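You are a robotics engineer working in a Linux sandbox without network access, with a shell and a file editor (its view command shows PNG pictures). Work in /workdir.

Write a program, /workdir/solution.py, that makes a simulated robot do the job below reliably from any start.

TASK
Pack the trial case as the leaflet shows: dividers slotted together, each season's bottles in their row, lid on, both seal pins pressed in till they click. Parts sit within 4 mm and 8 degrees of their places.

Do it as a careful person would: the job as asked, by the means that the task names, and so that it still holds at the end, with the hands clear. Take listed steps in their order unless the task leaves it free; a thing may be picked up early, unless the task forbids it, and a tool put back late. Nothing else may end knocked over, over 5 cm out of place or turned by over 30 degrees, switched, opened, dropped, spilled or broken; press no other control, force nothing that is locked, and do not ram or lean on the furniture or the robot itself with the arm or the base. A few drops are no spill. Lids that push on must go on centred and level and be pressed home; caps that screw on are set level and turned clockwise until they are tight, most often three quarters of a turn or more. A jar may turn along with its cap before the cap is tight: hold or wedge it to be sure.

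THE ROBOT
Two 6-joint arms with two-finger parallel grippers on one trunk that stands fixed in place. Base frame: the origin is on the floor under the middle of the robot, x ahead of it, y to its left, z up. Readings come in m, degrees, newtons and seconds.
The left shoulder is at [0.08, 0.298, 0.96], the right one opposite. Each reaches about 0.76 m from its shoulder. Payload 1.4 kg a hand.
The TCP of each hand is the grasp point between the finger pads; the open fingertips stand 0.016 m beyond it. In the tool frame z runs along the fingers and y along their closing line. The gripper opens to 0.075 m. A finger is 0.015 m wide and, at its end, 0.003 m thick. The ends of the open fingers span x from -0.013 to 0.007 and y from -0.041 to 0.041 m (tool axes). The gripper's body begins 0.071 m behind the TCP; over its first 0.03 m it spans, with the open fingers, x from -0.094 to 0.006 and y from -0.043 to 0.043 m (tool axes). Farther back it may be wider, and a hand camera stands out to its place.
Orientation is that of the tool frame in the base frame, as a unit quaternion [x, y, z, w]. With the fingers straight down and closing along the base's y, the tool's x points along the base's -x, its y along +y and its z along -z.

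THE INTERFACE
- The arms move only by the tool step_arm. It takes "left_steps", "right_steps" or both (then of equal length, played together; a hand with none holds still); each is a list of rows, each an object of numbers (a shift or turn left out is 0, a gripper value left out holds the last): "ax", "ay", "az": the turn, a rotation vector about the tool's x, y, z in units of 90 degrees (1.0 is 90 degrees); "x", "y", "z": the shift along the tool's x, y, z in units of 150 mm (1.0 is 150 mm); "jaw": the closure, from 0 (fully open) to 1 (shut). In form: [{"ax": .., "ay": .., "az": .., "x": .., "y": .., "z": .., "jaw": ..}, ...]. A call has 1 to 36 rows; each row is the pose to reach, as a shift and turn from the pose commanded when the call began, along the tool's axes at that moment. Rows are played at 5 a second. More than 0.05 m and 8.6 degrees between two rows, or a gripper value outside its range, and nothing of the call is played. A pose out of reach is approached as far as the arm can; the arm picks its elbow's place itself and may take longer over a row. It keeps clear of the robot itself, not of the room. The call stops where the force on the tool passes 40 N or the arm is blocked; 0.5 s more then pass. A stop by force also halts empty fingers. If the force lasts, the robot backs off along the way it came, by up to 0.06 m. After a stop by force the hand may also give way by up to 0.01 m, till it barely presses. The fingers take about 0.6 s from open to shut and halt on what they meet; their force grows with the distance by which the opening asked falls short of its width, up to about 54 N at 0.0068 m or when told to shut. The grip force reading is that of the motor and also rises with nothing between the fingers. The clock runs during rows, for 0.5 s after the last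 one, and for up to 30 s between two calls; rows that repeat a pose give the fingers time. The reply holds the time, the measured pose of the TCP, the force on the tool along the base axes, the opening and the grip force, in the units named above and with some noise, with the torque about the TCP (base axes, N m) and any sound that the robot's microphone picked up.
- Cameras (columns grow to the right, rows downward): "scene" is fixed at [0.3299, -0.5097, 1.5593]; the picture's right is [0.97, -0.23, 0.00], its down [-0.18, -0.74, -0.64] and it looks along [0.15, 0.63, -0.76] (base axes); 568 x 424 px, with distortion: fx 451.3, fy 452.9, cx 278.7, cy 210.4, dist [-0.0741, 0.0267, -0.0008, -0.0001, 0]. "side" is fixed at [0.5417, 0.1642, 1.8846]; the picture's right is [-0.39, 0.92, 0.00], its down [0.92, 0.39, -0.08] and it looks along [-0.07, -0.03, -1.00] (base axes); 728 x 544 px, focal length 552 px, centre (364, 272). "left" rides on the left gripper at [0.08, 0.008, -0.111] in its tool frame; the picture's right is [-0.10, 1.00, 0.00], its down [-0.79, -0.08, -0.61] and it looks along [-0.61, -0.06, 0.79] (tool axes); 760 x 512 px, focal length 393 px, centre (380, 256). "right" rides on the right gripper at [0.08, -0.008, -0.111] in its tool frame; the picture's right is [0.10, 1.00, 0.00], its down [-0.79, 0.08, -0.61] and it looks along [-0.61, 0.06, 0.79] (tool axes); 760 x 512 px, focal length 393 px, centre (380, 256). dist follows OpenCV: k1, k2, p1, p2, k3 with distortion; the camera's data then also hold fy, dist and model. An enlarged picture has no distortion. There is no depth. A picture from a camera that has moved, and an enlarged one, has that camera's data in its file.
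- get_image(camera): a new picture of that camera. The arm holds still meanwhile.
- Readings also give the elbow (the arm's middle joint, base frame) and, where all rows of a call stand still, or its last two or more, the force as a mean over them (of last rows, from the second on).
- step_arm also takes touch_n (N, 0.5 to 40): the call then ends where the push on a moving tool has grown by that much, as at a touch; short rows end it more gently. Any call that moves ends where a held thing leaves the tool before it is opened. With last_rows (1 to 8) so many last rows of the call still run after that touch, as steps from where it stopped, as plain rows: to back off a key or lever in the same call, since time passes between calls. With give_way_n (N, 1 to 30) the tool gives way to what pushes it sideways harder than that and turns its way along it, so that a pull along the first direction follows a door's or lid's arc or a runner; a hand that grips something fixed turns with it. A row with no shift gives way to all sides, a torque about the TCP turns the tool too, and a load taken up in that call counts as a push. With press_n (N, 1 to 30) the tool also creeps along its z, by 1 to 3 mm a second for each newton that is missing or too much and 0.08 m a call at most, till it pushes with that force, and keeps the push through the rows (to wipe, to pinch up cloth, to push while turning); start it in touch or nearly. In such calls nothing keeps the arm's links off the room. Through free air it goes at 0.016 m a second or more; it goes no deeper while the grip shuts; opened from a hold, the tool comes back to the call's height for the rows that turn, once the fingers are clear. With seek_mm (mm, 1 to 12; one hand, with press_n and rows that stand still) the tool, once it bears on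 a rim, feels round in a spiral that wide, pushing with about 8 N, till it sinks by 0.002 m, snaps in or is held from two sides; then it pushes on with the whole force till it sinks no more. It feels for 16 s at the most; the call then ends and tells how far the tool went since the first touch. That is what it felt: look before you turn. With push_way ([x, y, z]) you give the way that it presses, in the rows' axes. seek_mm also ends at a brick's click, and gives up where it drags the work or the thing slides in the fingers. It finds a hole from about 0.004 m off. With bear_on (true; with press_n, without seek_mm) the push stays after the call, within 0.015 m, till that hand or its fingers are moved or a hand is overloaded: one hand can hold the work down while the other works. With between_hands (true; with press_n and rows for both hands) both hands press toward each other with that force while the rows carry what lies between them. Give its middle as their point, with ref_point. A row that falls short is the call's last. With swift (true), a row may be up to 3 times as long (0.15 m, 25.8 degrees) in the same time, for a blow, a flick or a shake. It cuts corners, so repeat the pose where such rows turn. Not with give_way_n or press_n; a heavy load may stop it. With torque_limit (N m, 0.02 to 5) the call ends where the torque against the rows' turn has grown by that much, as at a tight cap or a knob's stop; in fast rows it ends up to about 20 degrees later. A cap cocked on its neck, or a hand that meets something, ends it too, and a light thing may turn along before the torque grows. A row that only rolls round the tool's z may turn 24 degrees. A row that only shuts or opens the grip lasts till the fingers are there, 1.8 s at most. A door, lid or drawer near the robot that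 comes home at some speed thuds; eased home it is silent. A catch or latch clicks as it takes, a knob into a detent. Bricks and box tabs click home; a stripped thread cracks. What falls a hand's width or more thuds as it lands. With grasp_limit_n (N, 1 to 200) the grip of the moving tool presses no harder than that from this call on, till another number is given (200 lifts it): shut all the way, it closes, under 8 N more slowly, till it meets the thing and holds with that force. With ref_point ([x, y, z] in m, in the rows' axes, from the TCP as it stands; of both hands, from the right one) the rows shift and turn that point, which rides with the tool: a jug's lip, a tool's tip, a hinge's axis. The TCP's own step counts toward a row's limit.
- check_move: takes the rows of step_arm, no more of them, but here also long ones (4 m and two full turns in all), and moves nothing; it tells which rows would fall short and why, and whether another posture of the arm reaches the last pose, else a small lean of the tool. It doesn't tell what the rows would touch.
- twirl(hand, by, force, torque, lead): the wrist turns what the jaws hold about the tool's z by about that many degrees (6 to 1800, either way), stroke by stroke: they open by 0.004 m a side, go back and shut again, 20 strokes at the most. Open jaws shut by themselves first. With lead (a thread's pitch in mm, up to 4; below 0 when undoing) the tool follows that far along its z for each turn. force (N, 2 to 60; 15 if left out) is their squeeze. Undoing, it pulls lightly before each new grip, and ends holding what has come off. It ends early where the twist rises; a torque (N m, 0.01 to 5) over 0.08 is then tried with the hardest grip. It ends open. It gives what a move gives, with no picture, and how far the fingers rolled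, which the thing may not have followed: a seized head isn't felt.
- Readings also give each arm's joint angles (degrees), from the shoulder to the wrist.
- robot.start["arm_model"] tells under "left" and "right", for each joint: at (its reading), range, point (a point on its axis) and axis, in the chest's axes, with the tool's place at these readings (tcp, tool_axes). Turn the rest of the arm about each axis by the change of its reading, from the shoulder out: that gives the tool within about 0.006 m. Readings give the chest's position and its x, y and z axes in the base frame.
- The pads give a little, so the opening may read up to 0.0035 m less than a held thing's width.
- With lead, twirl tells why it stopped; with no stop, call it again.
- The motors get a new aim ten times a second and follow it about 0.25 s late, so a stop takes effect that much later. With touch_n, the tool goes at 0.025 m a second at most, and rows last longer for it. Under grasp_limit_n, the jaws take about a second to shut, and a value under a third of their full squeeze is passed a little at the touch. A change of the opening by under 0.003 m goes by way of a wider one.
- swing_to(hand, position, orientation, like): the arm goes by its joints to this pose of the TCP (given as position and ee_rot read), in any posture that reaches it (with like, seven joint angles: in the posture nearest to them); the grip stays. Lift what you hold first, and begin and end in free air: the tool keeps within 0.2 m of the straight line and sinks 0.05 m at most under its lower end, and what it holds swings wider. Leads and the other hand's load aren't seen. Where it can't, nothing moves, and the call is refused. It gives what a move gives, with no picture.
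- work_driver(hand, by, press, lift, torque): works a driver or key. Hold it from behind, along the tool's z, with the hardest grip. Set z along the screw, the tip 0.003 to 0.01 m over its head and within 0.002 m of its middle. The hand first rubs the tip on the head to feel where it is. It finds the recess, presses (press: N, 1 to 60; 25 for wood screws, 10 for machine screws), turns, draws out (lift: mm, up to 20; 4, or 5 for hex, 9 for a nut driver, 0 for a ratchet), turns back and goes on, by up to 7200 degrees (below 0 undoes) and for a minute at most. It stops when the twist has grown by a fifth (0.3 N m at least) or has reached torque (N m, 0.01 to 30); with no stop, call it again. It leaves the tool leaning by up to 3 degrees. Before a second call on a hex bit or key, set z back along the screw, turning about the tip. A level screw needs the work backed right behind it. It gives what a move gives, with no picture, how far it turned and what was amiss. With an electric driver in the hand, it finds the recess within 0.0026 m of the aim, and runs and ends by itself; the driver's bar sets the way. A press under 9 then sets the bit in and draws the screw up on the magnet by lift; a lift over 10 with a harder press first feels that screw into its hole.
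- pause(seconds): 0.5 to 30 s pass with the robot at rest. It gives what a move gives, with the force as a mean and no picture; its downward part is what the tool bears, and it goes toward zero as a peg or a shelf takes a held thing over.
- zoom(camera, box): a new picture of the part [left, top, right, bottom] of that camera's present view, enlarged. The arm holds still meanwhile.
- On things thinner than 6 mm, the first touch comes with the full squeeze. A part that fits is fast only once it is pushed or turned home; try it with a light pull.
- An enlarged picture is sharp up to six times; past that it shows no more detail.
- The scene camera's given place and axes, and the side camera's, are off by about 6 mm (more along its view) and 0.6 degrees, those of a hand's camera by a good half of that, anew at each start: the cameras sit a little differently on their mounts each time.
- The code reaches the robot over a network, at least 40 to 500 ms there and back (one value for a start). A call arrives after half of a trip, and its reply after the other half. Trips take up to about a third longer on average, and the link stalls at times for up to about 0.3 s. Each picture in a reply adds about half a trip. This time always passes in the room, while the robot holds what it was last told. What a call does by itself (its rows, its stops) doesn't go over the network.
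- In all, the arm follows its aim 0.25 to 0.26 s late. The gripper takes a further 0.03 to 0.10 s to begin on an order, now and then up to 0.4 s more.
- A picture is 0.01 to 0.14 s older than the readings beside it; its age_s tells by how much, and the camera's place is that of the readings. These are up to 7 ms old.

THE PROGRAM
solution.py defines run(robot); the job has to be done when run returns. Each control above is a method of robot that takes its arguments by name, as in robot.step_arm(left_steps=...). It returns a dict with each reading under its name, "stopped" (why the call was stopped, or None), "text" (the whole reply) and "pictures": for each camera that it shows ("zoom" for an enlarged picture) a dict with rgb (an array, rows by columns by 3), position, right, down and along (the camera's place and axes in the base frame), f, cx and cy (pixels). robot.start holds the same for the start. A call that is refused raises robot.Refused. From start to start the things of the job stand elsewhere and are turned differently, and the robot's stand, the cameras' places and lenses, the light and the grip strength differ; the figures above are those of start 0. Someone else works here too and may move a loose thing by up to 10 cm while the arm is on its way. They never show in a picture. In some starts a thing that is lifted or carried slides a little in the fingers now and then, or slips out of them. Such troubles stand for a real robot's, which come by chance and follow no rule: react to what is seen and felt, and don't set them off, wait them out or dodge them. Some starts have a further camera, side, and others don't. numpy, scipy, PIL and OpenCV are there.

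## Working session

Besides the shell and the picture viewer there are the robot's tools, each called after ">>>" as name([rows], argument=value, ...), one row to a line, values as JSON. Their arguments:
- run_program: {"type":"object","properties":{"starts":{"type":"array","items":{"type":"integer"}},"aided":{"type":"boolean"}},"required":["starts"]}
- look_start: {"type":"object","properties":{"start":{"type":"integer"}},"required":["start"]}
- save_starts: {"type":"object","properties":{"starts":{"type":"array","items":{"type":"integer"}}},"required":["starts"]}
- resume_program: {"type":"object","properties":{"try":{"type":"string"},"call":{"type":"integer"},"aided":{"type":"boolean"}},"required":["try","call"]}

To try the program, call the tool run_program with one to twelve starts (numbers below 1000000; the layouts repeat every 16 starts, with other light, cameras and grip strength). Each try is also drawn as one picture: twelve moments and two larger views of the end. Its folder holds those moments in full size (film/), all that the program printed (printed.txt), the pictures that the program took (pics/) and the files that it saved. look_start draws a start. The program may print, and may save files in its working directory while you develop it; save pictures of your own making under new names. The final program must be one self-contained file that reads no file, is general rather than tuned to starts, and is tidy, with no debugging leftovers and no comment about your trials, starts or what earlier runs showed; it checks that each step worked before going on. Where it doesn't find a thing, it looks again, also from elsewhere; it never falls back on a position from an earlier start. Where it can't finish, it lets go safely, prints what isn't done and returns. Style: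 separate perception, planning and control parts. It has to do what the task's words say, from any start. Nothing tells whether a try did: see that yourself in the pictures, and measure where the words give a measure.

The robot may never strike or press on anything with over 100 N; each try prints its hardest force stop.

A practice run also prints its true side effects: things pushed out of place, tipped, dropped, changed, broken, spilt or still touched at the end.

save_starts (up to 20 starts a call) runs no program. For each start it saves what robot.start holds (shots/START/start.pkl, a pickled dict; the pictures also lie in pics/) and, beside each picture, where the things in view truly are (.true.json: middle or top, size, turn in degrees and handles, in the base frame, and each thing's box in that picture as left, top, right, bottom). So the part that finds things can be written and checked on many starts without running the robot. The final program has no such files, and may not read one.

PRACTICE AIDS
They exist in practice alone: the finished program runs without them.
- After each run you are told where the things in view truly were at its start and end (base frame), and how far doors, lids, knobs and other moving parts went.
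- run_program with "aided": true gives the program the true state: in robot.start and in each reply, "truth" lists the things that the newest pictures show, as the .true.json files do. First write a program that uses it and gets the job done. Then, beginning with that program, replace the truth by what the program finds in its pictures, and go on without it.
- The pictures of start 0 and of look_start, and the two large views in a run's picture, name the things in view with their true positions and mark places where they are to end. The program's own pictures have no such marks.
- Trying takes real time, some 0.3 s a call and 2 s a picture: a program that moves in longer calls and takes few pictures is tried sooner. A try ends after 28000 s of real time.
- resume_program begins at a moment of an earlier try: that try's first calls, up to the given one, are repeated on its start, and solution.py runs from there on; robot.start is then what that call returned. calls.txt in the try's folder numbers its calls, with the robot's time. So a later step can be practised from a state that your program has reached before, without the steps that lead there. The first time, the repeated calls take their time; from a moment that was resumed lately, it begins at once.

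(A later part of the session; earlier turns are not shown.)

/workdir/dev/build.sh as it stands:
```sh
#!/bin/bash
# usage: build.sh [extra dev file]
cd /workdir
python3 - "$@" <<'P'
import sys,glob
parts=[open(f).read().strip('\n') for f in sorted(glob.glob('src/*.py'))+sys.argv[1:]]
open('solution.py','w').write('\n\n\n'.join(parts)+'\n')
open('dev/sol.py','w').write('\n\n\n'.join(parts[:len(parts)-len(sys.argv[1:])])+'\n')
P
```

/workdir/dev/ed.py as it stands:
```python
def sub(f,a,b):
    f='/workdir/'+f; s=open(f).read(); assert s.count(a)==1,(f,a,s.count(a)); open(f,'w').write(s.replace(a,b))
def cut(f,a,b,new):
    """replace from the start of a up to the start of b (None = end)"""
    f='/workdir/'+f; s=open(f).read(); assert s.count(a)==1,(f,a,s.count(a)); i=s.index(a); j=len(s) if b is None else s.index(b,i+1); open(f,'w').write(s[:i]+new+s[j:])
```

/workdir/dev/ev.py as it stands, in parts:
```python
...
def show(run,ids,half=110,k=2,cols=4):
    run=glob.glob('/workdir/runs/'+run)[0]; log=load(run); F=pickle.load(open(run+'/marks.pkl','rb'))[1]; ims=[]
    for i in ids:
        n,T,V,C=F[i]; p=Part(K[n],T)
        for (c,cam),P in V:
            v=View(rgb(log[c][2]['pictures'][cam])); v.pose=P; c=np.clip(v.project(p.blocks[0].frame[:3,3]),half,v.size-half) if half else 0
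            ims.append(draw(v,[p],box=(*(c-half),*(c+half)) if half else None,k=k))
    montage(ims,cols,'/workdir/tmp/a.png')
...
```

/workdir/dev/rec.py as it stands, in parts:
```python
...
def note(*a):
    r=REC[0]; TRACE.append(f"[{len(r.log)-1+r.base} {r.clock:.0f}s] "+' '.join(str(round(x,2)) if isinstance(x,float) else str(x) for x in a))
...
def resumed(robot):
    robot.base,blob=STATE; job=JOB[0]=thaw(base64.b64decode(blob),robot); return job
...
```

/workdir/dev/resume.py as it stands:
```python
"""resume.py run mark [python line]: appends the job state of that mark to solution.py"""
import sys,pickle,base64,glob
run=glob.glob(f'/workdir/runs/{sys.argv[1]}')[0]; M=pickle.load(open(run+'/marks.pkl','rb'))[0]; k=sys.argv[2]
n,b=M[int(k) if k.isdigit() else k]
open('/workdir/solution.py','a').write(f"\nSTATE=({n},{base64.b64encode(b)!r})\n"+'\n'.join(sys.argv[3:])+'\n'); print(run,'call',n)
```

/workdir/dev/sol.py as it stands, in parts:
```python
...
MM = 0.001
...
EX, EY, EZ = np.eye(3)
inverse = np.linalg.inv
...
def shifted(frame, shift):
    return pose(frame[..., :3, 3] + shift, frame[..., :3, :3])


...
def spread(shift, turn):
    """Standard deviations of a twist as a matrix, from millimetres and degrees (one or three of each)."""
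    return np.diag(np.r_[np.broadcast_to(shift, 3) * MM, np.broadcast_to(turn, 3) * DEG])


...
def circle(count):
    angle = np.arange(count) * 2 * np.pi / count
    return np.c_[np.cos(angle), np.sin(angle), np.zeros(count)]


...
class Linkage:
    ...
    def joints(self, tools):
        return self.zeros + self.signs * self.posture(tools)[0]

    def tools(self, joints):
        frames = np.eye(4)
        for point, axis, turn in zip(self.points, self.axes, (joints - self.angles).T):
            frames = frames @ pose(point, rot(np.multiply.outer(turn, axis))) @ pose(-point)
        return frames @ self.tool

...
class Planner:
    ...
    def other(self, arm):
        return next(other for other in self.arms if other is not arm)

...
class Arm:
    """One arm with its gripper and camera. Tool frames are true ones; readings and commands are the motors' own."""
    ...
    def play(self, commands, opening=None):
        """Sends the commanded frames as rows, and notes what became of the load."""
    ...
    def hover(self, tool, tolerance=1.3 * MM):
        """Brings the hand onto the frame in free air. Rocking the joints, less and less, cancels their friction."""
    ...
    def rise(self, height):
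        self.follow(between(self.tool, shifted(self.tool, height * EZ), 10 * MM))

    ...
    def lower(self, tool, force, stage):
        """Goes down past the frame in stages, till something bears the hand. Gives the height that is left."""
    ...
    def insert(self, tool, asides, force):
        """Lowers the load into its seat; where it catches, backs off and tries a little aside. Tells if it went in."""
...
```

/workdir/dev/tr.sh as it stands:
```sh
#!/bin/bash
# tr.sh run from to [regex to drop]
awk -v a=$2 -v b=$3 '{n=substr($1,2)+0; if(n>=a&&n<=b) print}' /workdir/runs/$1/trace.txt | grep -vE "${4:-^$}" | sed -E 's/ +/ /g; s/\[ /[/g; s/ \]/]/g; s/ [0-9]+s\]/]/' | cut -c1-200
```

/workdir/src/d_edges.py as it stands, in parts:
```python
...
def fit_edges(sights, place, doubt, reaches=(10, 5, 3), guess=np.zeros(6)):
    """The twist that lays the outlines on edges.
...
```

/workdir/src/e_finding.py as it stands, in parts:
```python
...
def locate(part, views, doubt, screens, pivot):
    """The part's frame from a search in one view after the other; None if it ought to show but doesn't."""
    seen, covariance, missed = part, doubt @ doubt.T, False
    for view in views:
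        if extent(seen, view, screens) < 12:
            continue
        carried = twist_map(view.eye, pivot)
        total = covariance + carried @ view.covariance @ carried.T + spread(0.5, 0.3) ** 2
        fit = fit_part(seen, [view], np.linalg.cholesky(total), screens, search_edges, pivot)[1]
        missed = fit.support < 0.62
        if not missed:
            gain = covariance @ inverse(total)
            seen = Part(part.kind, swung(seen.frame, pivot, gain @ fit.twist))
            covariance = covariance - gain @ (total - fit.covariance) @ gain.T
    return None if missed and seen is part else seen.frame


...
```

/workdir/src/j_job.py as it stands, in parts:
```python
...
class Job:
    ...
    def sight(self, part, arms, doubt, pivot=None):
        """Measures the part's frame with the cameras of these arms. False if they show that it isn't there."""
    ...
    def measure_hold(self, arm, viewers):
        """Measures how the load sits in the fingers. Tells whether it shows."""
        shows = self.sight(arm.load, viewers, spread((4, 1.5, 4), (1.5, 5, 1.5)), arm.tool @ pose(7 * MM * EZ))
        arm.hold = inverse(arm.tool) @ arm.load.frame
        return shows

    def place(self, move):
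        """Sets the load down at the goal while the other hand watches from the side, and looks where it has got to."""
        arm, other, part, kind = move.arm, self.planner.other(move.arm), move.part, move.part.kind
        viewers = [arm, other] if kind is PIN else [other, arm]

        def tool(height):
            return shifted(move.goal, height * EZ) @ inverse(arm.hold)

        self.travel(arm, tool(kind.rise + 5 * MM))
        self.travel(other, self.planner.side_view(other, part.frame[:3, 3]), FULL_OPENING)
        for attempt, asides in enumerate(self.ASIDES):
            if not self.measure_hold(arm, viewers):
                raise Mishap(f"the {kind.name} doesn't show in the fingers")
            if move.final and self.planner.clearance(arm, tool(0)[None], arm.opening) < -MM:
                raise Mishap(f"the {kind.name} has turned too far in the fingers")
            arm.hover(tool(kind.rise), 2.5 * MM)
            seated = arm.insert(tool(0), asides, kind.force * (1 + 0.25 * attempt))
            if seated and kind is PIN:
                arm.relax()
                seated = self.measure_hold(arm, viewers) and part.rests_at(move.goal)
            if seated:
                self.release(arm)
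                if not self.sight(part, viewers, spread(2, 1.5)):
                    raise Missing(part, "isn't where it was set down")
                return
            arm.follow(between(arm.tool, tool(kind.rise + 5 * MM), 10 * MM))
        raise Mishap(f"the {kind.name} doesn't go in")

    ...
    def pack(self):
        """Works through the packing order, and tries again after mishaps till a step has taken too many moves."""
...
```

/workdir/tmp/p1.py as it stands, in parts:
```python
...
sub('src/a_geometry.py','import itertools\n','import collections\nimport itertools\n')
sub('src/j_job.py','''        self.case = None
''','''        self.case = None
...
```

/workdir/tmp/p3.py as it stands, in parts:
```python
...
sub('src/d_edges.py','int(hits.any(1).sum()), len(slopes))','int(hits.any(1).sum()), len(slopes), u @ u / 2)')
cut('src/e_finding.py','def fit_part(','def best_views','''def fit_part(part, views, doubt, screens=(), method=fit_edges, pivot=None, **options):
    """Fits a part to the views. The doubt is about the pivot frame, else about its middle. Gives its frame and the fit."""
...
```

View /workdir/tmp/a.png

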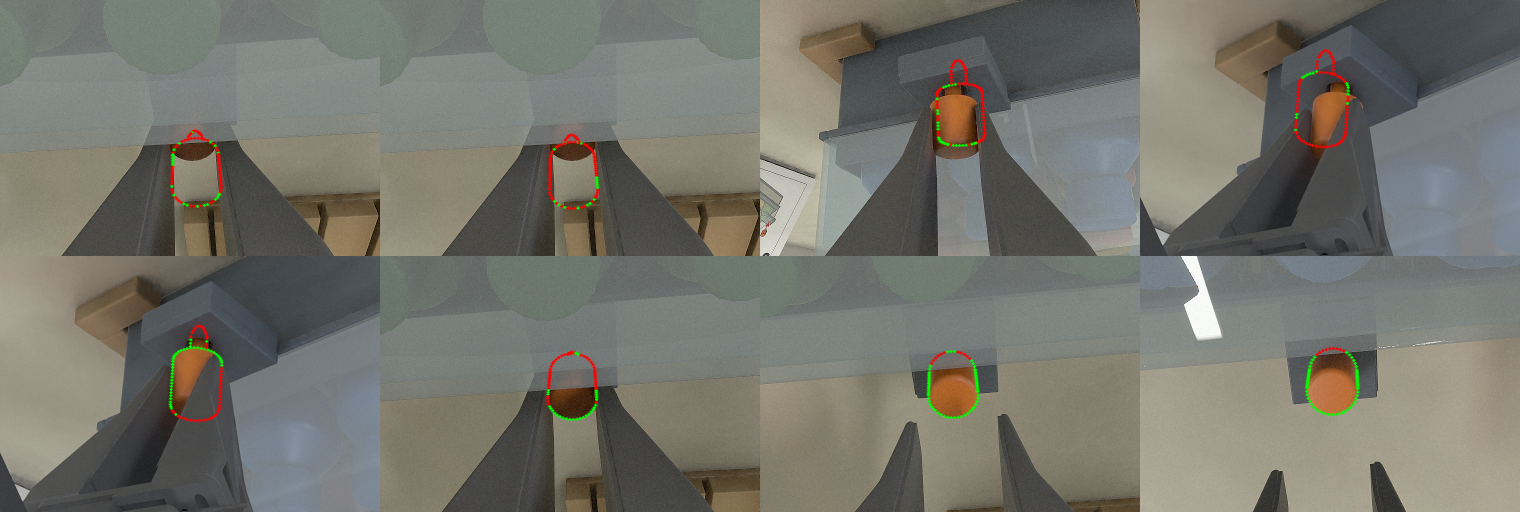

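```bash
cd /workdir && dev/tr.sh 022_start7 724 795 "MARK|colour|rock|fit " | cut -c1-140; cat src/d_edges.py
```

```text
[724] SIGHT grasp pin [158.9 66.9 -1.1 -0. 0. 0.5]
[725] go hover left miss [0. 0. 1.5 -0. -0.4 -0.] lag [-1.4 1.3 1.5] F [-0.3 0.3 1.5] 
[725] go hovered left miss [0. 0. 1.5 -0. -0.4 -0.] F [-0.3 0.3 1.5]
[726] go settle left miss [-0.4 0.7 -0.7 -0.1 -0. 0.] lag [-1.8 1.9 0.8] F [-2.3 -1.4 0.5] 
[727] fingers 0.0 15.6 59.1
[731] cam left [1.7 0.2 0.7 -0. -0.3 0.] sup 0.82 n 293
[732] cam right [-0.4 0.4 0.3 0.2 -0. 0.2] sup 0.87 n 319
[734] SIGHT measure_hold pin [0.8 -120.5 111.6 -0.2 0.7 -15.]
[735] go hover left miss [0.4 0.7 -0.3 0.1 0.4 0.2] lag [0.1 2. -3.2] F [0.9 -1.9 -0.8] 
[735] go hovered left miss [0.4 0.7 -0.3 0.1 0.4 0.2] F [0.9 -1.9 -0.8]
[736] go hover left miss [-0.3 -0.3 2.9 -0.3 -0.6 -0.1] lag [-0.2 1.6 -0.4] F [-0.6 -0.4 1.6] 
[738] go hovered left miss [0. -0.8 1.1 -0.1 0. 0.1] F [-2.5 0.3 0.3]
[739] go lower left miss [-0. -0.3 -0.6 -0.1 -0.2 -0.2] lag [-0.5 0.3 -1.9] F [-0.3 -0.9 0.6] 
[740] go lower left miss [-0.1 -0.2 2.2 -0.1 -0.1 0.1] lag [-0.5 0. 0.4] F [-0.8 -0.6 0.2] 
[741] go lower left miss [0.8 0.3 2.4 0. -0.2 -0.1] lag [0.3 0.3 2.8] F [-0.4 -0.4 2.] 
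[742] go lower left miss [0.8 -0.1 2.2 -0.1 -0.1 -0.] lag [1.1 0.1 5.1] F [1.4 -1.5 3.3] 
[742] LOWER 5.74 push 3.3
[744] go hover left miss [0.1 0.5 -0.6 0.3 0.2 -0.1] lag [-0.3 0.8 -4.] F [0.1 0.6 0.1] 
[744] go hovered left miss [0.1 0.5 -0.6 0.3 0.2 -0.1] F [0.1 0.6 0.1]
[745] go lower left miss [0.5 -0.1 3.5 -0.1 -0.2 -0.1] lag [0.2 0.6 -0.5] F [-0.6 -0.2 -0.2] 
[746] go lower left miss [0.6 -0.4 2.4 -0.2 -0.1 0.] lag [0.8 0.1 1.9] F [0.3 -0.9 2.8] 
[747] go lower left miss [0.6 -0.6 3.1 -0.1 -0.1 0.1] lag [1.4 -0.5 5.1] F [0.5 -2. 3.7] 
[747] LOWER 5.86 push 3.7
[750] cam left [0.9 -0.2 0.2 -0. -0.2 0.] sup 0.78 n 283
[751] cam right [-0.2 0.2 0.2 0.1 -0. 0.1] sup 0.85 n 319
[753] SIGHT measure_hold pin [-1.2 -120.9 107.3 0.7 0.8 -15.]
[754] go hover left miss [1.5 -0.2 1.9 -0.1 -0.4 0.1] lag [0.4 0.6 -5.] F [2.2 -0.7 0.1] 
[754] go hovered left miss [1.5 -0.2 1.9 -0.1 -0.4 0.1] F [2.2 -0.7 0.1]
[755] go hover left miss [0.2 -0. 5. -0.4 -0.5 -0.] lag [0.5 0.5 -0.1] F [-1. -0.2 0.1] 
[757] go hovered left miss [0.4 -0. -0.8 -0. 0.1 -0.2] F [0.7 -0.5 -0.2]
[758] go lower left miss [-1. 0.8 0.8 -0. -0. 0.] lag [-1.5 2. -2.8] F [1. -1. -0.4] 
[759] go lower left miss [0.9 -0.6 3. -0.2 -0.3 -0.] lag [-0.7 1.3 0.2] F [0.2 -0.4 0.4] 
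[760] go lower left miss [-0.2 -0.2 1.2 -0.1 0.1 0.] lag [-0.8 1. 1.4] F [-3.4 2.4 1.8] 
[761] go lower left miss [0.2 -0.3 3.6 0. 0. 0.] lag [-0.6 0.7 5.1] F [-0.1 -0.3 1.9] 
[762] go lower left miss [0.5 -0. 2.3 -0.1 -0.2 -0.1] lag [-0.1 0.6 7.4] F [-0.3 0.3 3.] 
[763] go lower left miss [0.5 -0.5 2.8 -0. 0. 0.] lag [0.3 0. 10.3] F [-0.2 -1.1 5.2] 
[763] LOWER 2.51 push 5.2
[765] cam left [-1. 0.1 -0.3 0.1 -0.1 -0.] sup 0.76 n 227
[766] cam right [-0.4 0.1 -0.2 0.1 0.2 0.] sup 0.84 n 252
[768] SIGHT measure_hold pin [1.7 -121.4 49.2 -0.7 -0.6 -15.3]
[770] fingers 23.0 22.6 0.0
[772] cam left [-0.6 -0.3 -0.5 0.1 0. -0.3] sup 0.83 n 242
[773] cam right [-0.3 0.1 -0.1 0.1 0.1 0.] sup 0.83 n 273
[775] SIGHT place pin [-0.1 -123.1 50.7 -1.2 -1.1 -15.4]
[775] PICK pin orange left 1.52 [-0.1 -123.1 50.7] h-91 t6 -> [-0. -122.1 47.5] h-90 t5 
[778] cam left [-0.5 -0.7 0.3 0.1 0. -0.1] sup 0.86 n 71
[779] SIGHT grasp pin [0.7 -120.6 53.6 -1.2 -1.3 -15.2]
[780] go hover left miss [-1.1 2.2 -3.6 0.4 0.5 0.1] lag [-1.9 1.6 -3.7] F [1.8 -0.5 -0.5] 
[782] go hovered left miss [0.5 0.8 -0.7 -0. -0.1 0.3] F [-0.2 -0.2 -0.6]
[783] go settle left miss [0.8 0.1 3.4 -0.2 -0.4 0.1] lag [0.3 1.7 -0.4] F [1.1 0. 1.2] 
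[784] go settle left miss [-0.3 0.9 -0.6 0.1 0.2 -0.2] lag [-0. 2.6 -1.] F [-0.6 0.9 0.] 
[785] fingers 0.0 15.6 58.7
[786] press [-0.3 -116.9 86.3] 2.7 [-1.5 0.1 2.7]
[787] press [-0.2 -115.7 85.7] 8.2 [0.7 -0.5 8.2]
[788] press [-0.9 -117. 84.4] 9.3 [-0.4 -0.7 9.3]
[789] SOUND snap
[789] press [-0.6 -116.7 80.1] 13.1 [-0.6 -0.7 13.1]
[791] fingers 23.0 22.6 0.0
[793] cam left [0.2 0.5 0.1 0.1 -0.1 -0.1] sup 0.90 n 56
[794] SIGHT seal pin [0.9 -120.3 47.8 -1.3 1.9 179.6]
# ======================================================================================
# Perception: fitting outlines to pictures
# ======================================================================================


class View:
    """A picture with its camera's pose and that pose's covariance. `hidden` marks the pixels that show the robot."""

    def __init__(self, picture):
        self.rgb = np.ascontiguousarray(picture["rgb"])
        self.f = float(picture["f"])
        self.centre = np.array([picture["cx"], picture["cy"]], float) - 0.5
        if picture.get("dist") is not None:
            lens = np.array([[self.f, 0, self.centre[0]], [0, picture["fy"], self.centre[1]], [0, 0, 1]])
            ideal = lens.copy()
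            ideal[1, 1] = self.f
            self.rgb = cv2.undistort(self.rgb, lens, np.array(picture["dist"], float), None, ideal)
        axes = np.column_stack([picture[k] for k in ("right", "down", "along")])
        self.pose = pose(picture["position"], rot(rotvec(axes)))
        self.covariance = spread(2, 0.15) ** 2
        self.size = np.array(self.rgb.shape[1::-1])
        self.smooth = cv2.GaussianBlur(self.rgb.astype(np.float32), (0, 0), 0.7)
        self.hidden = np.zeros(self.rgb.shape[:2], np.uint8)

    @property
    def eye(self):
        return self.pose[:3, 3]

    def pixels(self, points):
        """Pixels of points given in the camera's frame."""
        return self.f * points[..., :2] / np.maximum(points[..., 2:], 1e-4) + self.centre

    def project(self, points):
        return self.pixels(carry(inverse(self.pose), points))

    def hide(self, points):
        if carry(inverse(self.pose), points)[:, 2].min() > 0.01:
            draw_hull(self.hidden, self.project(points), round(self.f / 200))

    def shows(self, pixels, border=3):
        inside = np.all((pixels > border) & (pixels < self.size - 1 - border), axis=-1)
        return inside & (lookup(self.hidden, pixels) == 0)


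def lookup(image, pixels):
    column = np.clip(np.rint(pixels[..., 0]), 0, image.shape[1] - 1).astype(int)
    row = np.clip(np.rint(pixels[..., 1]), 0, image.shape[0] - 1).astype(int)
    return image[row, column]


def sample(image, pixels):
    pixels = pixels.astype(np.float32)
    return cv2.remap(image, pixels[..., 0], pixels[..., 1], cv2.INTER_LINEAR, borderMode=cv2.BORDER_REPLICATE)


def draw_hull(mask, pixels, margin=2, value=1):
    hull = cv2.convexHull(np.clip(np.rint(pixels), -20000, 20000).astype(np.int32))
    cv2.fillConvexPoly(mask, hull, value)
    cv2.polylines(mask, [hull], True, value, 2 * margin)


def thinned(outline, count):
    return [column[::len(column) // count + 1] for column in outline]


def edge_candidates(view, pixels, normals, reach, keep=4):
    """For each pixel, the offsets along its normal of the strongest colour steps, and their weights."""
    steps = np.arange(-reach - 2, reach + 3)
    across = pixels[:, None] + steps[None, :, None] * normals[:, None]
    along = (normals[:, ::-1] * [1, -1])[:, None]
    profile = sum(sample(view.smooth, across + k * along) for k in (-1.5, 0, 1.5)) / 3
    slope = norm(profile[:, 2:] - profile[:, :-2]) / np.sqrt(3)
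    before, here, after = slope[:, :-2], slope[:, 1:-1], slope[:, 2:]
    offset = steps[2:-2] + np.clip(0.5 * (before - after) / np.minimum(before - 2 * here + after, -1e-6), -1, 1)
    contrast = np.maximum(here - 3, 0) / (profile[:, 2:-2].mean(-1) + 25) * ((here > before) & (here >= after))
    order = np.argsort(-contrast, axis=1)[:, :keep]
    offset, contrast = np.take_along_axis(offset, order, 1), np.take_along_axis(contrast, order, 1)
    return offset, contrast / (contrast + 0.08) * np.sqrt(contrast / (contrast[:, :1] + 1e-6))


class EdgeMap:
    """For every pixel and each of eight directions, how far off the nearest edge of that direction runs."""

    BINS = 8

    def __init__(self, view):
        self.view = view
        tone = np.log(cv2.GaussianBlur(view.smooth, (0, 0), 0.8) + 25)
        gx, gy = (cv2.Sobel(tone, cv2.CV_32F, *order) for order in ((1, 0), (0, 1)))
        channel = np.argmax(gx ** 2 + gy ** 2, axis=2)[..., None]
        gx, gy = (np.take_along_axis(g, channel, 2)[..., 0] for g in (gx, gy))
        edges = cv2.Canny((gx * 1000).astype(np.int16), (gy * 1000).astype(np.int16), 90, 180, L2gradient=True) > 0
        angle = np.arctan2(gy, gx)
        alike = [edges & (np.abs(wrap(angle - k * np.pi / self.BINS, np.pi)) < 0.8 * np.pi / self.BINS)
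                 for k in range(self.BINS)]
        self.distance = np.array([cv2.distanceTransform((~layer).astype(np.uint8), cv2.DIST_L2, 3) for layer in alike])

    def score(self, frames, points, tangents, tolerance):
        """For each frame (camera from shape), how much better than by chance the outline lies on edges."""
        pixels = self.view.pixels(carry(frames, points))
        way = self.view.pixels(carry(frames, points + MM * tangents)) - pixels
        layer = np.rint(np.arctan2(way[..., 0], -way[..., 1]) * self.BINS / np.pi).astype(int) % self.BINS
        spot = np.clip(np.rint(pixels), 0, self.view.size - 1).astype(int)
        nearness = np.exp(-0.5 * np.minimum(self.distance[layer, spot[..., 1], spot[..., 0]] / tolerance, 8) ** 2)
        return np.mean((nearness - 0.25) * self.view.shows(pixels), axis=1)


@dataclass
class Sight:
    """A shape in a picture, with the blocks that may stand in front of it."""
    view: View
    shape: object
    screens: list = ()

    def visible(self, frame):
        """Points, pixels and picture normals of the outline, with the shape at `frame` in the camera."""
        points, tangents = self.shape.outline(inverse(frame)[:3, 3])
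        pixels = self.view.pixels(carry(frame, points))
        way = self.view.pixels(carry(frame, points + 0.1 * MM * tangents)) - pixels
        keep = self.view.shows(pixels)
        placed = carry(self.view.pose @ frame, points)
        for block in self.screens:
            keep &= ~block.screens(self.view.eye, placed)
        return points[keep], pixels[keep], unit(way[keep, ::-1] * [1, -1])


@dataclass
class Fit:
    twist: np.ndarray
    covariance: np.ndarray
    matched: int
    shown: int
    stretch: float = 0.0  # how unlikely the twist was beforehand

    @property
    def support(self):
        return self.matched / (self.shown + 5)

    @property
    def merit(self):
        return self.matched - 0.35 * self.shown - self.stretch


def fit_edges(sights, place, doubt, reaches=(10, 5, 3), guess=np.zeros(6)):
    """The twist that lays the outlines on edges.

    place(twist) gives each sight's frame (camera from shape). The twist is doubt @ u with u about standard normal.
    """
    u = guess
    for reach in reaches:
        slopes, offsets, strengths = [], [], []
        for sight, frames in zip(sights, place((u + 1e-3 * np.eye(7, 6, -1)) @ doubt.T)):
            points, pixels, normals = sight.visible(frames[0])
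            if len(points):
                slopes.append(np.sum((sight.view.pixels(carry(frames[1:], points)) - pixels) * normals, -1).T / 1e-3)
                offset, strength = edge_candidates(sight.view, pixels, normals, reach)
                offsets.append(offset)
                strengths.append(strength)
        if not slopes:
            return Fit(np.zeros(6), doubt @ doubt.T, 0, 0)
        slopes, offsets, strengths = np.vstack(slopes), np.vstack(offsets), np.vstack(strengths)
        step = np.zeros(6)
        for width in np.geomspace(reach / 2, max(reach / 6, 0.7), 8):
            weight = strengths * np.exp(-0.5 * ((offsets - (slopes @ step)[:, None]) / width) ** 2)
            weight /= (weight.sum(1, keepdims=True) + 0.25) * max(width, 1.5) ** 2
            normal = slopes.T @ (weight.sum(1, keepdims=True) * slopes) + np.eye(6)
            step = np.linalg.solve(normal, slopes.T @ np.sum(weight * offsets, 1) - u)
        u = u + step
    hits = (np.abs(offsets - (slopes @ step)[:, None]) < 1.3) & (strengths > 0.15)
    return Fit(doubt @ u, doubt @ inverse(normal) @ doubt.T, int(hits.any(1).sum()), len(slopes), u @ u / 2)


def search_edges(sights, place, doubt):
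    """Like fit_edges, but from far off: tries many twists, narrows down on the good ones and refines the best."""
    random = np.random.default_rng(1)
    judges = [(EdgeMap(sight.view), *thinned(sight.shape.outline(inverse(frame)[:3, 3]), 160))
              for sight, frame in zip(sights, place(np.zeros(6)))]
    best = np.zeros((1, 6))
    for tolerance, scatter, count, keep in ((8, 1.1, 3000, 40), (5, 0.35, 1200, 20), (3, 0.15, 800, 10), (2, 0.06, 500, 4)):
        tries = np.vstack([best, best[random.integers(len(best), size=count)] + scatter * random.normal(size=(count, 6))])
        score = sum(edges.score(frames, points, tangents, tolerance)
                    for (edges, points, tangents), frames in zip(judges, place(tries @ doubt.T)))
        best = tries[np.argsort(0.002 * np.sum(tries ** 2, 1) - score)[:keep]]
    return max((fit_edges(sights, place, doubt, guess=u) for u in best), key=lambda fit: fit.merit)
```

```bash
cd /workdir && for d in runs/022*; do echo $(basename $d) $(awk '/PICK/{k=$4; if(k=="pin"||k=="long") printf "| %s %s ", substr(k,1,1), $(NF-1) $NF} /LOWER/&&(k=="pin"||k=="long"){printf "%.1f/%.0f ",$4,$6}' $d/trace.txt); done; grep -h -B400 "left the fingers" /dev/null; for d in runs/01[34]* runs/022*; do awk -v d=$(basename $d) '/PICK/{n++; k=$4} / fingers 0.0/{t=$2+0} /held thing left/{print d, "pick",n,k,"t",$2,"dt",$2-t, $7}' $d/trace.txt; done
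```

```text
022_start11 | l h-90t20 -1.3/5 | l h-90t15 24.6/10 25.5/8 57.4/13 57.2/14 0.8/3 | p h90t5 2.6/4 | p h90t0 | p h30t45 3.5/5 3.5/5 6.8/5 1.4/4 | p h45t45
022_start37 | l h-90t25 56.9/10 -0.8/3 | l h-90t20 0.3/4 | p h105t0 2.6/5 | p h105t0 | p h60t40 7.4/4 3.7/4 | p h45t45
022_start44 | l h-90t15 -0.4/2 | l h-90t10 0.0/3 | p h-30t50 5.6/3 5.7/4 5.2/5 4.2/4 | p h90t0 | p h30t50 8.3/4 3.2/4 | p h60t35
022_start45 | l h-89t35 -0.1/3 | l h-89t25 -0.2/3 | p h-74t30 2.8/4 | p h-59t35 | p h76t35 3.6/4 | p h61t40
022_start47 | l h-89t35 56.5/8 -2.2/2 | l h-89t25 0.0/4 | p h-74t30 6.6/4 4.2/4 | p h-59t35 | p h61t40 5.6/4 5.5/3 4.8/4 4.0/4 | p h61t40
022_start7 | l h-90t15 -0.6/4 | l h-90t15 -0.2/2 | p h90t5 3.8/4 6.2/4 2.9/5 10.4/6 3.4/5 2.5/6 -0.2/6 | p h90t0 6.1/3 6.8/3 3.7/4 | p h90t0 | p h75t30 5.7/3 5.9/4 2.5/5 | p h-90t5
013_start1 pick 9 bottle t 558s] dt 3 7
013_start4 pick 12 bottle t 575s] dt 4 8
013_start4 pick 15 bottle t 714s] dt 3 2
013_start4 pick 15 bottle t 714s] dt 3 stopped
014_start10 pick 18 lid t 990s] dt 11 12
022_start44 pick 17 bottle t 942s] dt 5 12
022_start45 pick 13 bottle t 705s] dt 2 2
022_start45 pick 13 bottle t 705s] dt 2 stopped
022_start7 pick 11 bottle t 632s] dt 3 2
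```

```bash
cd /workdir && n=$(grep "PICK long" runs/022_start11/trace.txt | sed -n 2p | cut -c2- | cut -d' ' -f1); dev/tr.sh 022_start11 $n $((n+62)) "MARK|colour|rock|go hover " | cut -c1-130
```

```text
[106] cam left [-0.3 1.3 0.2 0.2 0.1 -0.2] sup 0.82 n 427
[106] fit 9 locate long divider [1.1 0.2 1.2 0.3 1.3 0.2] sup 0.87 n 149 at [23.4 0.8 4.9 -2.1 0.4 -179.9]
[106] fit 10 locate long divider [-2.2 -1.3 1. -0.3 2.4 -0.3] sup 0.94 n 138 at [20. -0.6 5.8 5.8 0.1 179.7]
[106] SIGHT place long divider [20.3 -0.6 5.8 5.6 0. 179.7]
[106] PICK long divider None left 0.71 [-1. 290.5 6.] h90 t15 -> [-23. 0. 4.2] h-90 t15 
[108] cam left [0. 0. 0. 0. 0. 0.] sup 0.00 n 0
[108] fit 11 locate long divider [-1.6 -1.1 -0.7 -0.1 -0.3 -0.] sup 0.92 n 136 at [-2.4 289.4 5.3 -0.1 -0.3 -0.1]
[108] SIGHT grasp long divider [-2.4 289.7 5.4 -0. -0.2 -0.1]
[110] go hovered left miss [-0.6 -0.8 0.6 -0.2 0.1 0.1] F [-1.1 -1. 0.2]
[111] go settle left miss [0.3 -1.9 -0.4 0.2 -0.1 -0.2] lag [-0.5 -2.8 -0.2] F [-7.3 -2.1 -0.1] 
[112] go settle left miss [2. 0.8 1.9 0.2 -0.5 0.] lag [1.4 -2. 1.7] F [-2.1 -0.5 -0.4] 
[113] go settle left miss [0. 1. -0. -0. 0. -0.] lag [1.4 -1. 1.6] F [0.6 0. 0.2] 
[114] fingers 0.0 2.2 51.2
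[118] cam right [-0.5 0.2 -0.1 0. 0.1 0.1] sup 0.80 n 610
[119] cam left [-0.7 0.7 2.3 0.1 -0. 0.2] sup 0.76 n 385
[119] fit 12 locate long divider [-2.5 -1. -0.7 2.1 0. -0.6] sup 0.92 n 212 at [-23.2 -2.5 81.8 -3. 0.4 -179.6]
[119] fit 13 locate long divider [1.3 1.8 0.6 1.1 0.3 -0.5] sup 0.78 n 76 at [-21.9 -1.1 80.7 -4.7 0.8 -179.3]
[119] SIGHT measure_hold long divider [-22.1 -1.1 80.7 -4.2 0.8 -179.3]
[121] go hovered left miss [0.3 -0.6 -1.3 0. 0.2 0.2] F [-2.2 0.5 -0.5]
[122] go hovered left miss [-0.3 0.2 -0.4 0. 0.1 0.] F [0.8 -0.1 0.5]
[123] go lower left miss [0.4 0.5 5.5 -0.1 -0.4 0.] lag [0.2 0.3 3.5] F [-0.5 0.2 1.4] 
[124] go lower left miss [-0.9 -0.4 -1.6 0.1 0.2 -0.1] lag [-0.6 -0.2 1.7] F [-1. 0.5 0.7] 
[125] go lower left miss [-0.5 0. 6.3 0. 0.2 0.] lag [-1.2 -0.1 7.8] F [-0.4 0.3 2.6] 
[126] go lower left miss [-0.2 -0.2 10.3 -0.1 -0.1 0.] lag [-1.5 -0.3 17.9] F [-1.7 0.6 5.7] 
[127] go lower left miss [-0.2 -0.2 8.6 -0.3 -0.1 0.1] lag [-1.8 -0.5 26.4] F [-1.8 0.9 9.8] 
[127] LOWER 24.64 push 9.8
[129] go settle left miss [-1.6 0.6 -1.9 0. 0.7 0.1] lag [-3.2 0.8 -4.1] F [-1.1 -0.2 -1.2] 
[130] go settle left miss [-2. -0.3 -1.7 0.1 0.4 -0.] lag [-5.2 0.4 -6.] F [1.5 0. -1.3] 
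[131] go settle left miss [-1.3 0.1 -0.8 0.1 0.6 -0.1] lag [-6.6 0.6 -7.1] F [-2.7 -0.1 -2.8] 
[132] go settle left miss [-1.3 0.3 -1.1 -0.2 0.3 -0.] lag [-7.9 0.9 -8.4] F [1.9 -0.6 -1.2] 
[133] go settle left miss [-1.7 -0.2 -0.8 0.1 0.2 -0.1] lag [-9.6 0.7 -9.5] F [-1.2 -0.3 -1.9] 
[134] go lower left miss [-0.2 0. 12.7 -0.1 -0.1 0.1] lag [-10. 0.7 3.1] F [-3.6 1.1 1.2] 
[135] go lower left miss [-0.1 0.5 12. -0.1 -0.1 0.] lag [-10.2 1.3 15.] F [0.4 1.1 8.2] 
[135] LOWER 25.47 push 8.2
[138] cam right [0.3 0.2 0.1 0.1 -0.1 0.] sup 0.81 n 598
[139] cam left [1.3 0.2 0.9 0.1 -0.2 0.3] sup 0.76 n 391
[139] fit 14 locate long divider [-1.2 -0. -0.5 -0.8 -0.2 0.3] sup 0.86 n 213 at [-23.6 -1.9 76.5 -0.5 0.7 179.9]
[139] fit 15 locate long divider [-0.2 -0.2 -0.2 -2.2 0.1 0.3] sup 0.85 n 76 at [-22.1 -1.9 76.8 3.8 -0.5 -179.8]
[139] SIGHT measure_hold long divider [-22.6 -2. 76.7 2.8 -0.6 -179.9]
[141] go hovered left miss [0.7 -1. -0.8 0.2 0.1 -0.] F [-0.9 0.8 0.]
[142] go hovered left miss [0.3 0.2 0.5 -0. -0.2 0.] F [1.2 -0.7 -0.1]
[143] go lower left miss [0.7 -0.3 7.2 -0.1 -0.4 0.1] lag [1.5 -0.9 6.6] F [1. -0.9 3.8] 
[144] go lower left miss [1.1 -0.4 13. -0.1 -0.4 0.] lag [2.4 -1.3 19.7] F [3.5 -0.1 9.5] 
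[145] go lower left miss [0.3 0.3 12.7 -0.2 -1. -0.] lag [2.6 -1. 32.6] F [-0.2 -0.3 13.2] 
[145] LOWER 57.43 push 13.2
[150] go hovered left miss [2.1 0.2 3. -0.1 -0.4 0.1] F [0.5 -0.3 0.4]
[151] go lower left miss [1.2 -1.3 7.9 -0.2 -0.6 -0.3] lag [2.6 -2.9 9.4] F [-4.4 1.4 3.5] 
[152] go lower left miss [1.4 0.1 13.3 -0.1 -0.7 0.3] lag [3.8 -2.7 22.8] F [0.5 -1. 8.6] 
[153] go lower left miss [1.2 0.1 12.6 -0.1 -0.4 -0.] lag [4.8 -2.5 35.4] F [0.7 -0.5 14.1] 
[153] LOWER 57.2 push 14.1
[158] go hovered left miss [-0.2 -0.8 0.2 -0. -0.2 0.1] F [-1. -1. 0.1]
[159] go lower left miss [0.7 0.1 5.3 -0. -0.3 0.] lag [0.8 -0.7 3.3] F [-0.3 -1.3 0.4] 
[160] go lower left miss [0. -0.1 -1.6 -0.2 -0. -0.2] lag [0.8 -0.7 1.6] F [-0.4 1. 1.2] 
[161] go lower left miss [-0.1 0.1 -0.1 0.2 0. -0.] lag [0.6 -0.6 1.4] F [2.1 -0.4 0.6] 
[162] go lower left miss [0.2 -0.8 2.8 -0.2 0. -0.] lag [0.7 -1.4 4.1] F [-1. 0.3 1.8] 
[163] go lower left miss [0.4 -0.9 2. -0. 0. -0.] lag [1. -2.2 5.9] F [-0.5 0.9 3.2] 
[163] LOWER 0.82 push 3.2
[165] fingers 17.0 17.0 0.1
[167] cam right [0.2 -0. 0.1 -0. -0.1 -0.] sup 0.75 n 637
[168] cam left [0.8 -0.5 -0.2 0.1 -0.3 0.2] sup 0.68 n 348
[168] fit 16 locate long divider [1. -0.6 0.6 1. 0.6 -0.1] sup 0.70 n 165 at [-23.2 -1.7 6.3 0.2 -0.9 179.8]
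[168] fit 17 locate long divider [1.3 -0.4 1.4 0.3 -2.7 0.] sup 0.85 n 138 at [-20.7 -2. 7.7 -4. -1.3 179.8]
[168] SIGHT place long divider [-21.1 -1.8 7.5 -3.8 -1.3 179.9]
[168] PICK short divider None left 1.2 [-145. 290.6 6.] h90 t20 -> [0. -46. 4.2] h-0 t20 
```

```bash
cd /workdir/dev && python -c "
from ev import *
show('022_start11',[10,12,13,14,15,17],half=125,k=2,cols=3)"; grep mount ../runs/022*/trace.txt | cut -c9-150
```

```text
022_start11/trace.txt:[17 43s] mount [-8.2  1.7  5.  -0.  -0.2 -0.1] sup 0.94 n 665
022_start11/trace.txt:[32 77s] mount [-0.1  0.1  7.   0.1  0.1 -0.1] sup 0.93 n 661
022_start37/trace.txt:[17 38s] mount [ 0.5  2.2 -1.1  0.2 -0.1 -0.2] sup 0.94 n 665
022_start37/trace.txt:[32 64s] mount [ 2.2 -0.6 -0.9  0.5  0.2 -0.3] sup 0.95 n 665
022_start44/trace.txt:[17 47s] mount [ 2.3  0.  -4.5  0.4 -0.3 -0.1] sup 0.93 n 665
022_start44/trace.txt:[32 80s] mount [ 3.6 -1.   0.2  0.3 -0.3  0.1] sup 0.94 n 665
022_start45/trace.txt:[17 38s] mount [ 3.3  0.1 -6.7  0.2 -0.2 -0.1] sup 0.93 n 665
022_start45/trace.txt:[32 68s] mount [-0.8 -3.5  5.5  0.4  0.2  0.1] sup 0.96 n 665
022_start47/trace.txt:[17 36s] mount [ 3.6  0.4 -5.9 -0.   0.1  0.4] sup 0.93 n 665
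022_start47/trace.txt:[32 63s] mount [ 5.1  3.2  0.1  0.5  0.2 -0.5] sup 0.94 n 665
022_start7/trace.txt:[17 44s] mount [ 3.1 -1.2 -1.1  0.1 -0.  -0.1] sup 0.93 n 665
022_start7/trace.txt:[32 74s] mount [-0.2  1.6 -4.3 -0.4  0.3 -0.1] sup 0.93 n 665
```

View /workdir/tmp/a.png

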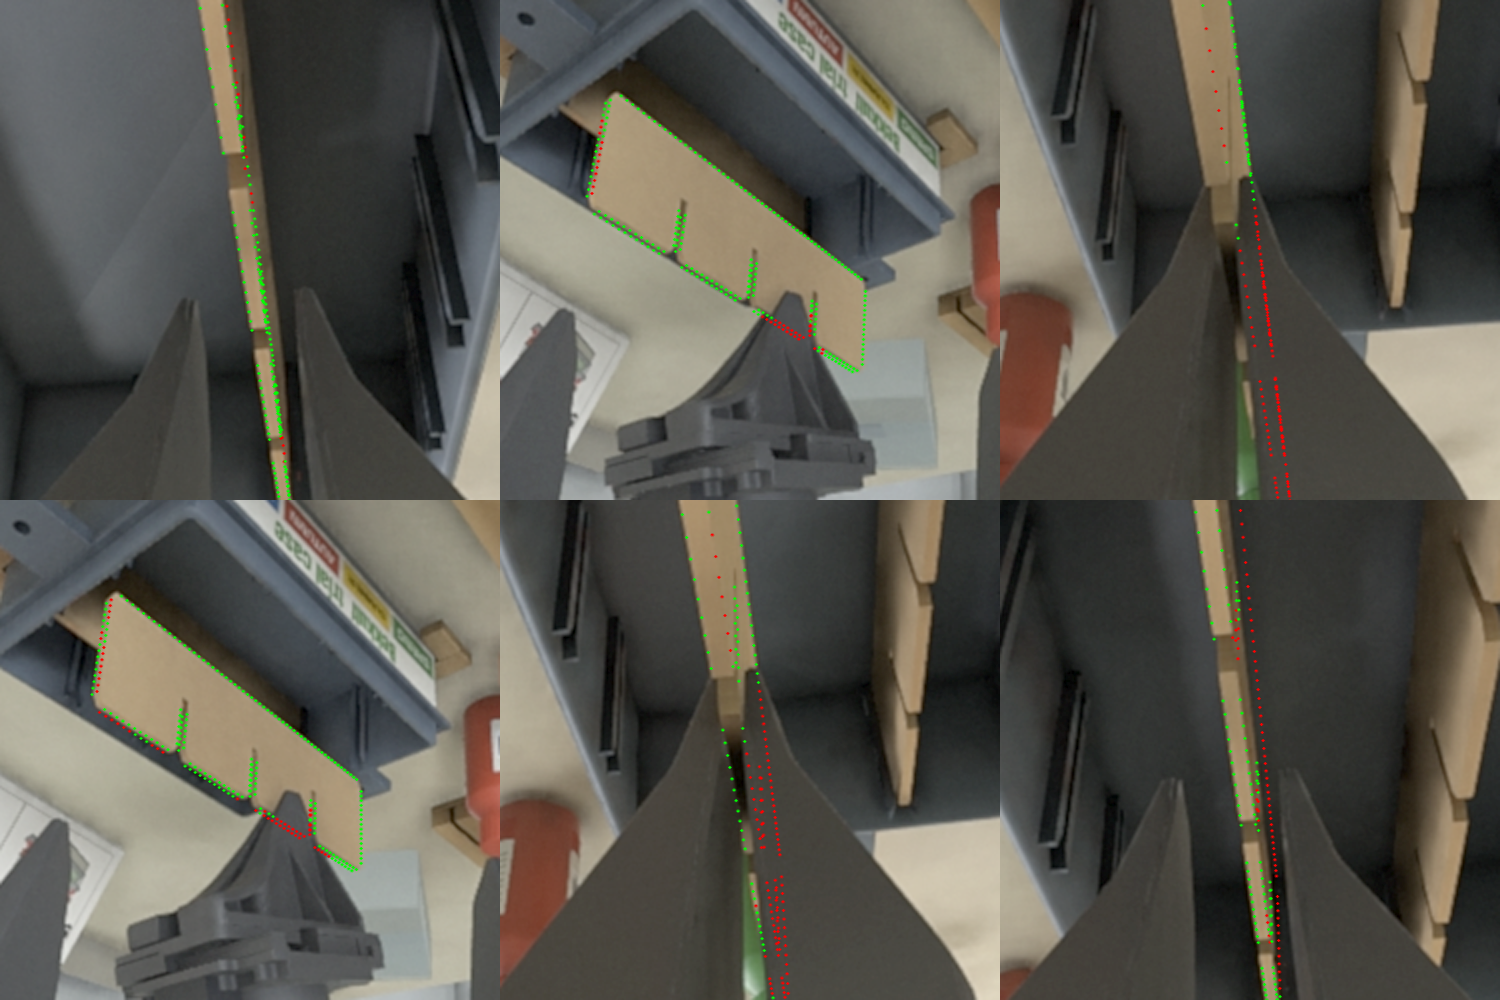

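```bash
cd /workdir && python - <<'E'
import sys; sys.path.insert(0,'dev')
from ed import *
sub('src/j_job.py','spread((4, 1.5, 4), (1.5, 5, 1.5))','spread((4, 1, 4), (0.5, 5, 0.5))')
sub('src/j_job.py','if not self.sight(part, viewers, spread(2, 1.5)):','if not self.sight(part, viewers, spread(2, 1)):')
sub('src/d_edges.py','    return max((fit_edges(sights, place, doubt, guess=u) for u in best), key=lambda fit: fit.merit)','    return max((fit_edges(sights, place, doubt, guess=u) for u in (np.zeros(6), *best)), key=lambda fit: fit.merit)')
sub('src/e_finding.py','screens) < 12:','screens) < 16:')
E
cat > dev/e8.py <<'E'
class Done(BaseException): pass
def trial_insert(arm,tool,asides,force):
    job=JOB[0]; other=job.planner.other(arm); goal=tool@arm.hold
    for name in ('f3','wig','f6'):
        for aside in np.vstack([np.zeros((1,3)),1.3*MM*circle(4)]):
            T=shifted(goal@inverse(arm.hold),aside)
            arm.hover(shifted(T,16*MM*EZ))
            h=arm.lower(T,6 if name=='f6' else 3,4.4*MM); o=[f"{h/MM:.1f}/{arm.push:.1f} {(arm.tool-goal@inverse(arm.hold))[:2,3]/MM}"]
            if name=='wig':
                for k in (0.5,):
                    arm.play(arm.linkage.tools(arm.linkage.joints(arm.command)+k*arm.ROCKING))
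                    o.append(f"{(arm.tool-T)[2,3]/MM:.1f}/{arm.push:.1f} {(arm.tool-goal@inverse(arm.hold))[:2,3]/MM}")
            note('TRIAL',name,aside[:2]/MM,*o)
            arm.rise(12*MM)
        arm.rise(40*MM); job.measure_hold(arm,[arm,other])
    raise Done
def main(robot):
    job=resumed(robot); Arm.insert=trial_insert
    try: job.pack()
    except Done: pass
E
grep -E "MARK|PICK pin" runs/022_start44/trace.txt | tail -7 | cut -c1-120
```

```text
[500 1096s] MARK 20
[525 1151s] MARK 21
[525 1151s] PICK pin orange left 4.16 [154.7 -70.5   0. ] h-75 t50 -> [  0.  122.   47.5] h-30 t50 
[585 1260s] PICK pin orange left 1.38 [ -1.8 123.5  52.9] h90 t0 -> [  0.  122.   47.5] h90 t0 
[600 1287s] MARK 22
[600 1287s] PICK pin orange right 3.53 [ 151.8 -112.3    0. ] h45 t50 -> [   0.  -122.1   47.5] h30 t50 
[636 1338s] PICK pin orange right 2.52 [  -1.6 -123.    51.7] h75 t35 -> [   0.  -122.1   47.5] h60 t35 
```

```bash
cd /workdir && dev/build.sh dev/rec.py dev/e8.py && python dev/resume.py 022_start44 21
```

```text
/workdir/runs/022_start44 call 525
```

>>> resume_program(try="022_start44", call=525)

```text
start 44: the program ran to its end; ended at 1430 s after 157 calls; force stops 0; side effects: trial seal1 is still touched; picture: runs/023_start44/film.png
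truly, at the start (base frame, m): long divider middle [0.443, 0.44, 0.774], turned -90.0 degrees; long divider middle [0.479, 0.44, 0.774], turned -90.0 degrees; short divider middle [0.335, 0.44, 0.774], turned -90.0 degrees; short divider middle [0.371, 0.44, 0.774], turned -90.0 degrees; short divider middle [0.407, 0.44, 0.774], turned -90.0 degrees; spring feed bottle middle [0.619, 0.131, 0.789], turned -31.0 degrees; spring feed bottle middle [0.582, -0.038, 0.789], turned 146.0 degrees; spring feed bottle middle [0.353, -0.026, 0.789], turned 47.0 degrees; summer feed bottle middle [0.462, -0.033, 0.789], turned -16.0 degrees; summer feed bottle middle [0.325, -0.118, 0.789], turned -100.0 degrees; summer feed bottle middle [0.366, -0.21, 0.789], turned -78.0 degrees; autumn feed bottle middle [0.277, -0.293, 0.789], turned -27.0 degrees; autumn feed bottle middle [0.515, -0.283, 0.789], turned 123.0 degrees; autumn feed bottle middle [0.283, 0.039, 0.789], turned 79.0 degrees; winter feed bottle middle [0.397, -0.116, 0.789], turned -16.0 degrees; winter feed bottle middle [0.428, -0.341, 0.789], turned -97.0 degrees
truly, at the end (base frame, m): long divider middle [0.504, 0.15, 0.772], turned 90.0 degrees; long divider middle [0.458, 0.15, 0.772], turned 90.0 degrees; short divider middle [0.481, 0.104, 0.772], turned -180.0 degrees; short divider middle [0.481, 0.15, 0.772], turned -180.0 degrees; short divider middle [0.48, 0.196, 0.772], turned -180.0 degrees; spring feed bottle middle [0.482, 0.219, 0.793], turned -46.0 degrees; spring feed bottle middle [0.435, 0.219, 0.793], turned 147.0 degrees; spring feed bottle middle [0.527, 0.219, 0.793], turned 94.0 degrees; summer feed bottle middle [0.481, 0.173, 0.793], turned 74.0 degrees; summer feed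 bottle middle [0.527, 0.173, 0.793], turned -114.0 degrees; summer feed bottle middle [0.435, 0.174, 0.793], turned -88.0 degrees; autumn feed bottle middle [0.436, 0.128, 0.793], turned -56.0 degrees; autumn feed bottle middle [0.482, 0.128, 0.793], turned 168.0 degrees; autumn feed bottle middle [0.527, 0.127, 0.793], turned 79.0 degrees; winter feed bottle middle [0.528, 0.081, 0.793], turned -30.0 degrees; winter feed bottle middle [0.483, 0.082, 0.793], turned -33.0 degrees
```

```bash
cd /workdir && grep -E "TRIAL|SIGHT|MISHAP|SOUND|Error" runs/023_start44/trace.txt | sed -E 's/ +/ /g' | cut -c1-130
```

```text
[528 1174s] SIGHT grasp pin [156.4 -70. -2.6 -0. 0.3 0.1]
[541 1193s] SIGHT measure_hold pin [ 3.8 122.9 118.1 0.2 0. -119.7]
[547 1205s] TRIAL f3 [0. 0.] 3.1/5.4 [0.6 0.6]
[555 1218s] TRIAL f3 [1.3 0. ] 3.4/4.1 [1.8 0. ]
[563 1232s] TRIAL f3 [0. 1.3] 5.7/3.9 [1.1 1.2]
[569 1243s] TRIAL f3 [-1.3 0. ] 9.4/3.3 [-0.7 -0.9]
[578 1260s] TRIAL f3 [-0. -1.3] 3.7/3.7 [ 0.8 -0.6]
[584 1263s] SIGHT measure_hold pin [ -0.7 123.5 98.4 0. -0.1 -119.5]
[591 1280s] TRIAL wig [0. 0.] 6.9/4.8 [-0.1 -0.5] 6.1/1.7 [0.1 0.2]
[600 1297s] TRIAL wig [1.3 0. ] 4.8/4.5 [ 1.7 -0.1] 3.1/2.1 [ 1.7 -0.6]
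[610 1316s] TRIAL wig [0. 1.3] 5.1/3.6 [1.5 1. ] 4.7/3.0 [1.4 1. ]
[620 1334s] TRIAL wig [-1.3 0. ] 2.4/4.4 [ 0.2 -0.5] 2.2/3.4 [ 0.2 -0.7]
[629 1351s] TRIAL wig [-0. -1.3] 3.5/3.6 [ 0.8 -0.8] 3.0/2.4 [ 0.7 -1. ]
[635 1355s] SIGHT measure_hold pin [ 2.4 122.8 99. 0.3 0.9 -119.5]
[643 1372s] TRIAL f6 [0. 0.] 2.4/5.9 [ 1.5 -0.2]
[650 1381s] TRIAL f6 [1.3 0. ] 2.3/4.7 [ 1.8 -0.5]
[659 1396s] TRIAL f6 [0. 1.3] 2.3/6.5 [0.7 1. ]
[668 1411s] TRIAL f6 [-1.3 0. ] 2.2/5.2 [ 0.1 -0. ]
[676 1424s] TRIAL f6 [-0. -1.3] 4.5/6.4 [ 0.1 -0.9]
[682 1428s] SIGHT measure_hold pin [ -1.9 123.9 98.2 0.1 0.5 -119.5]
```

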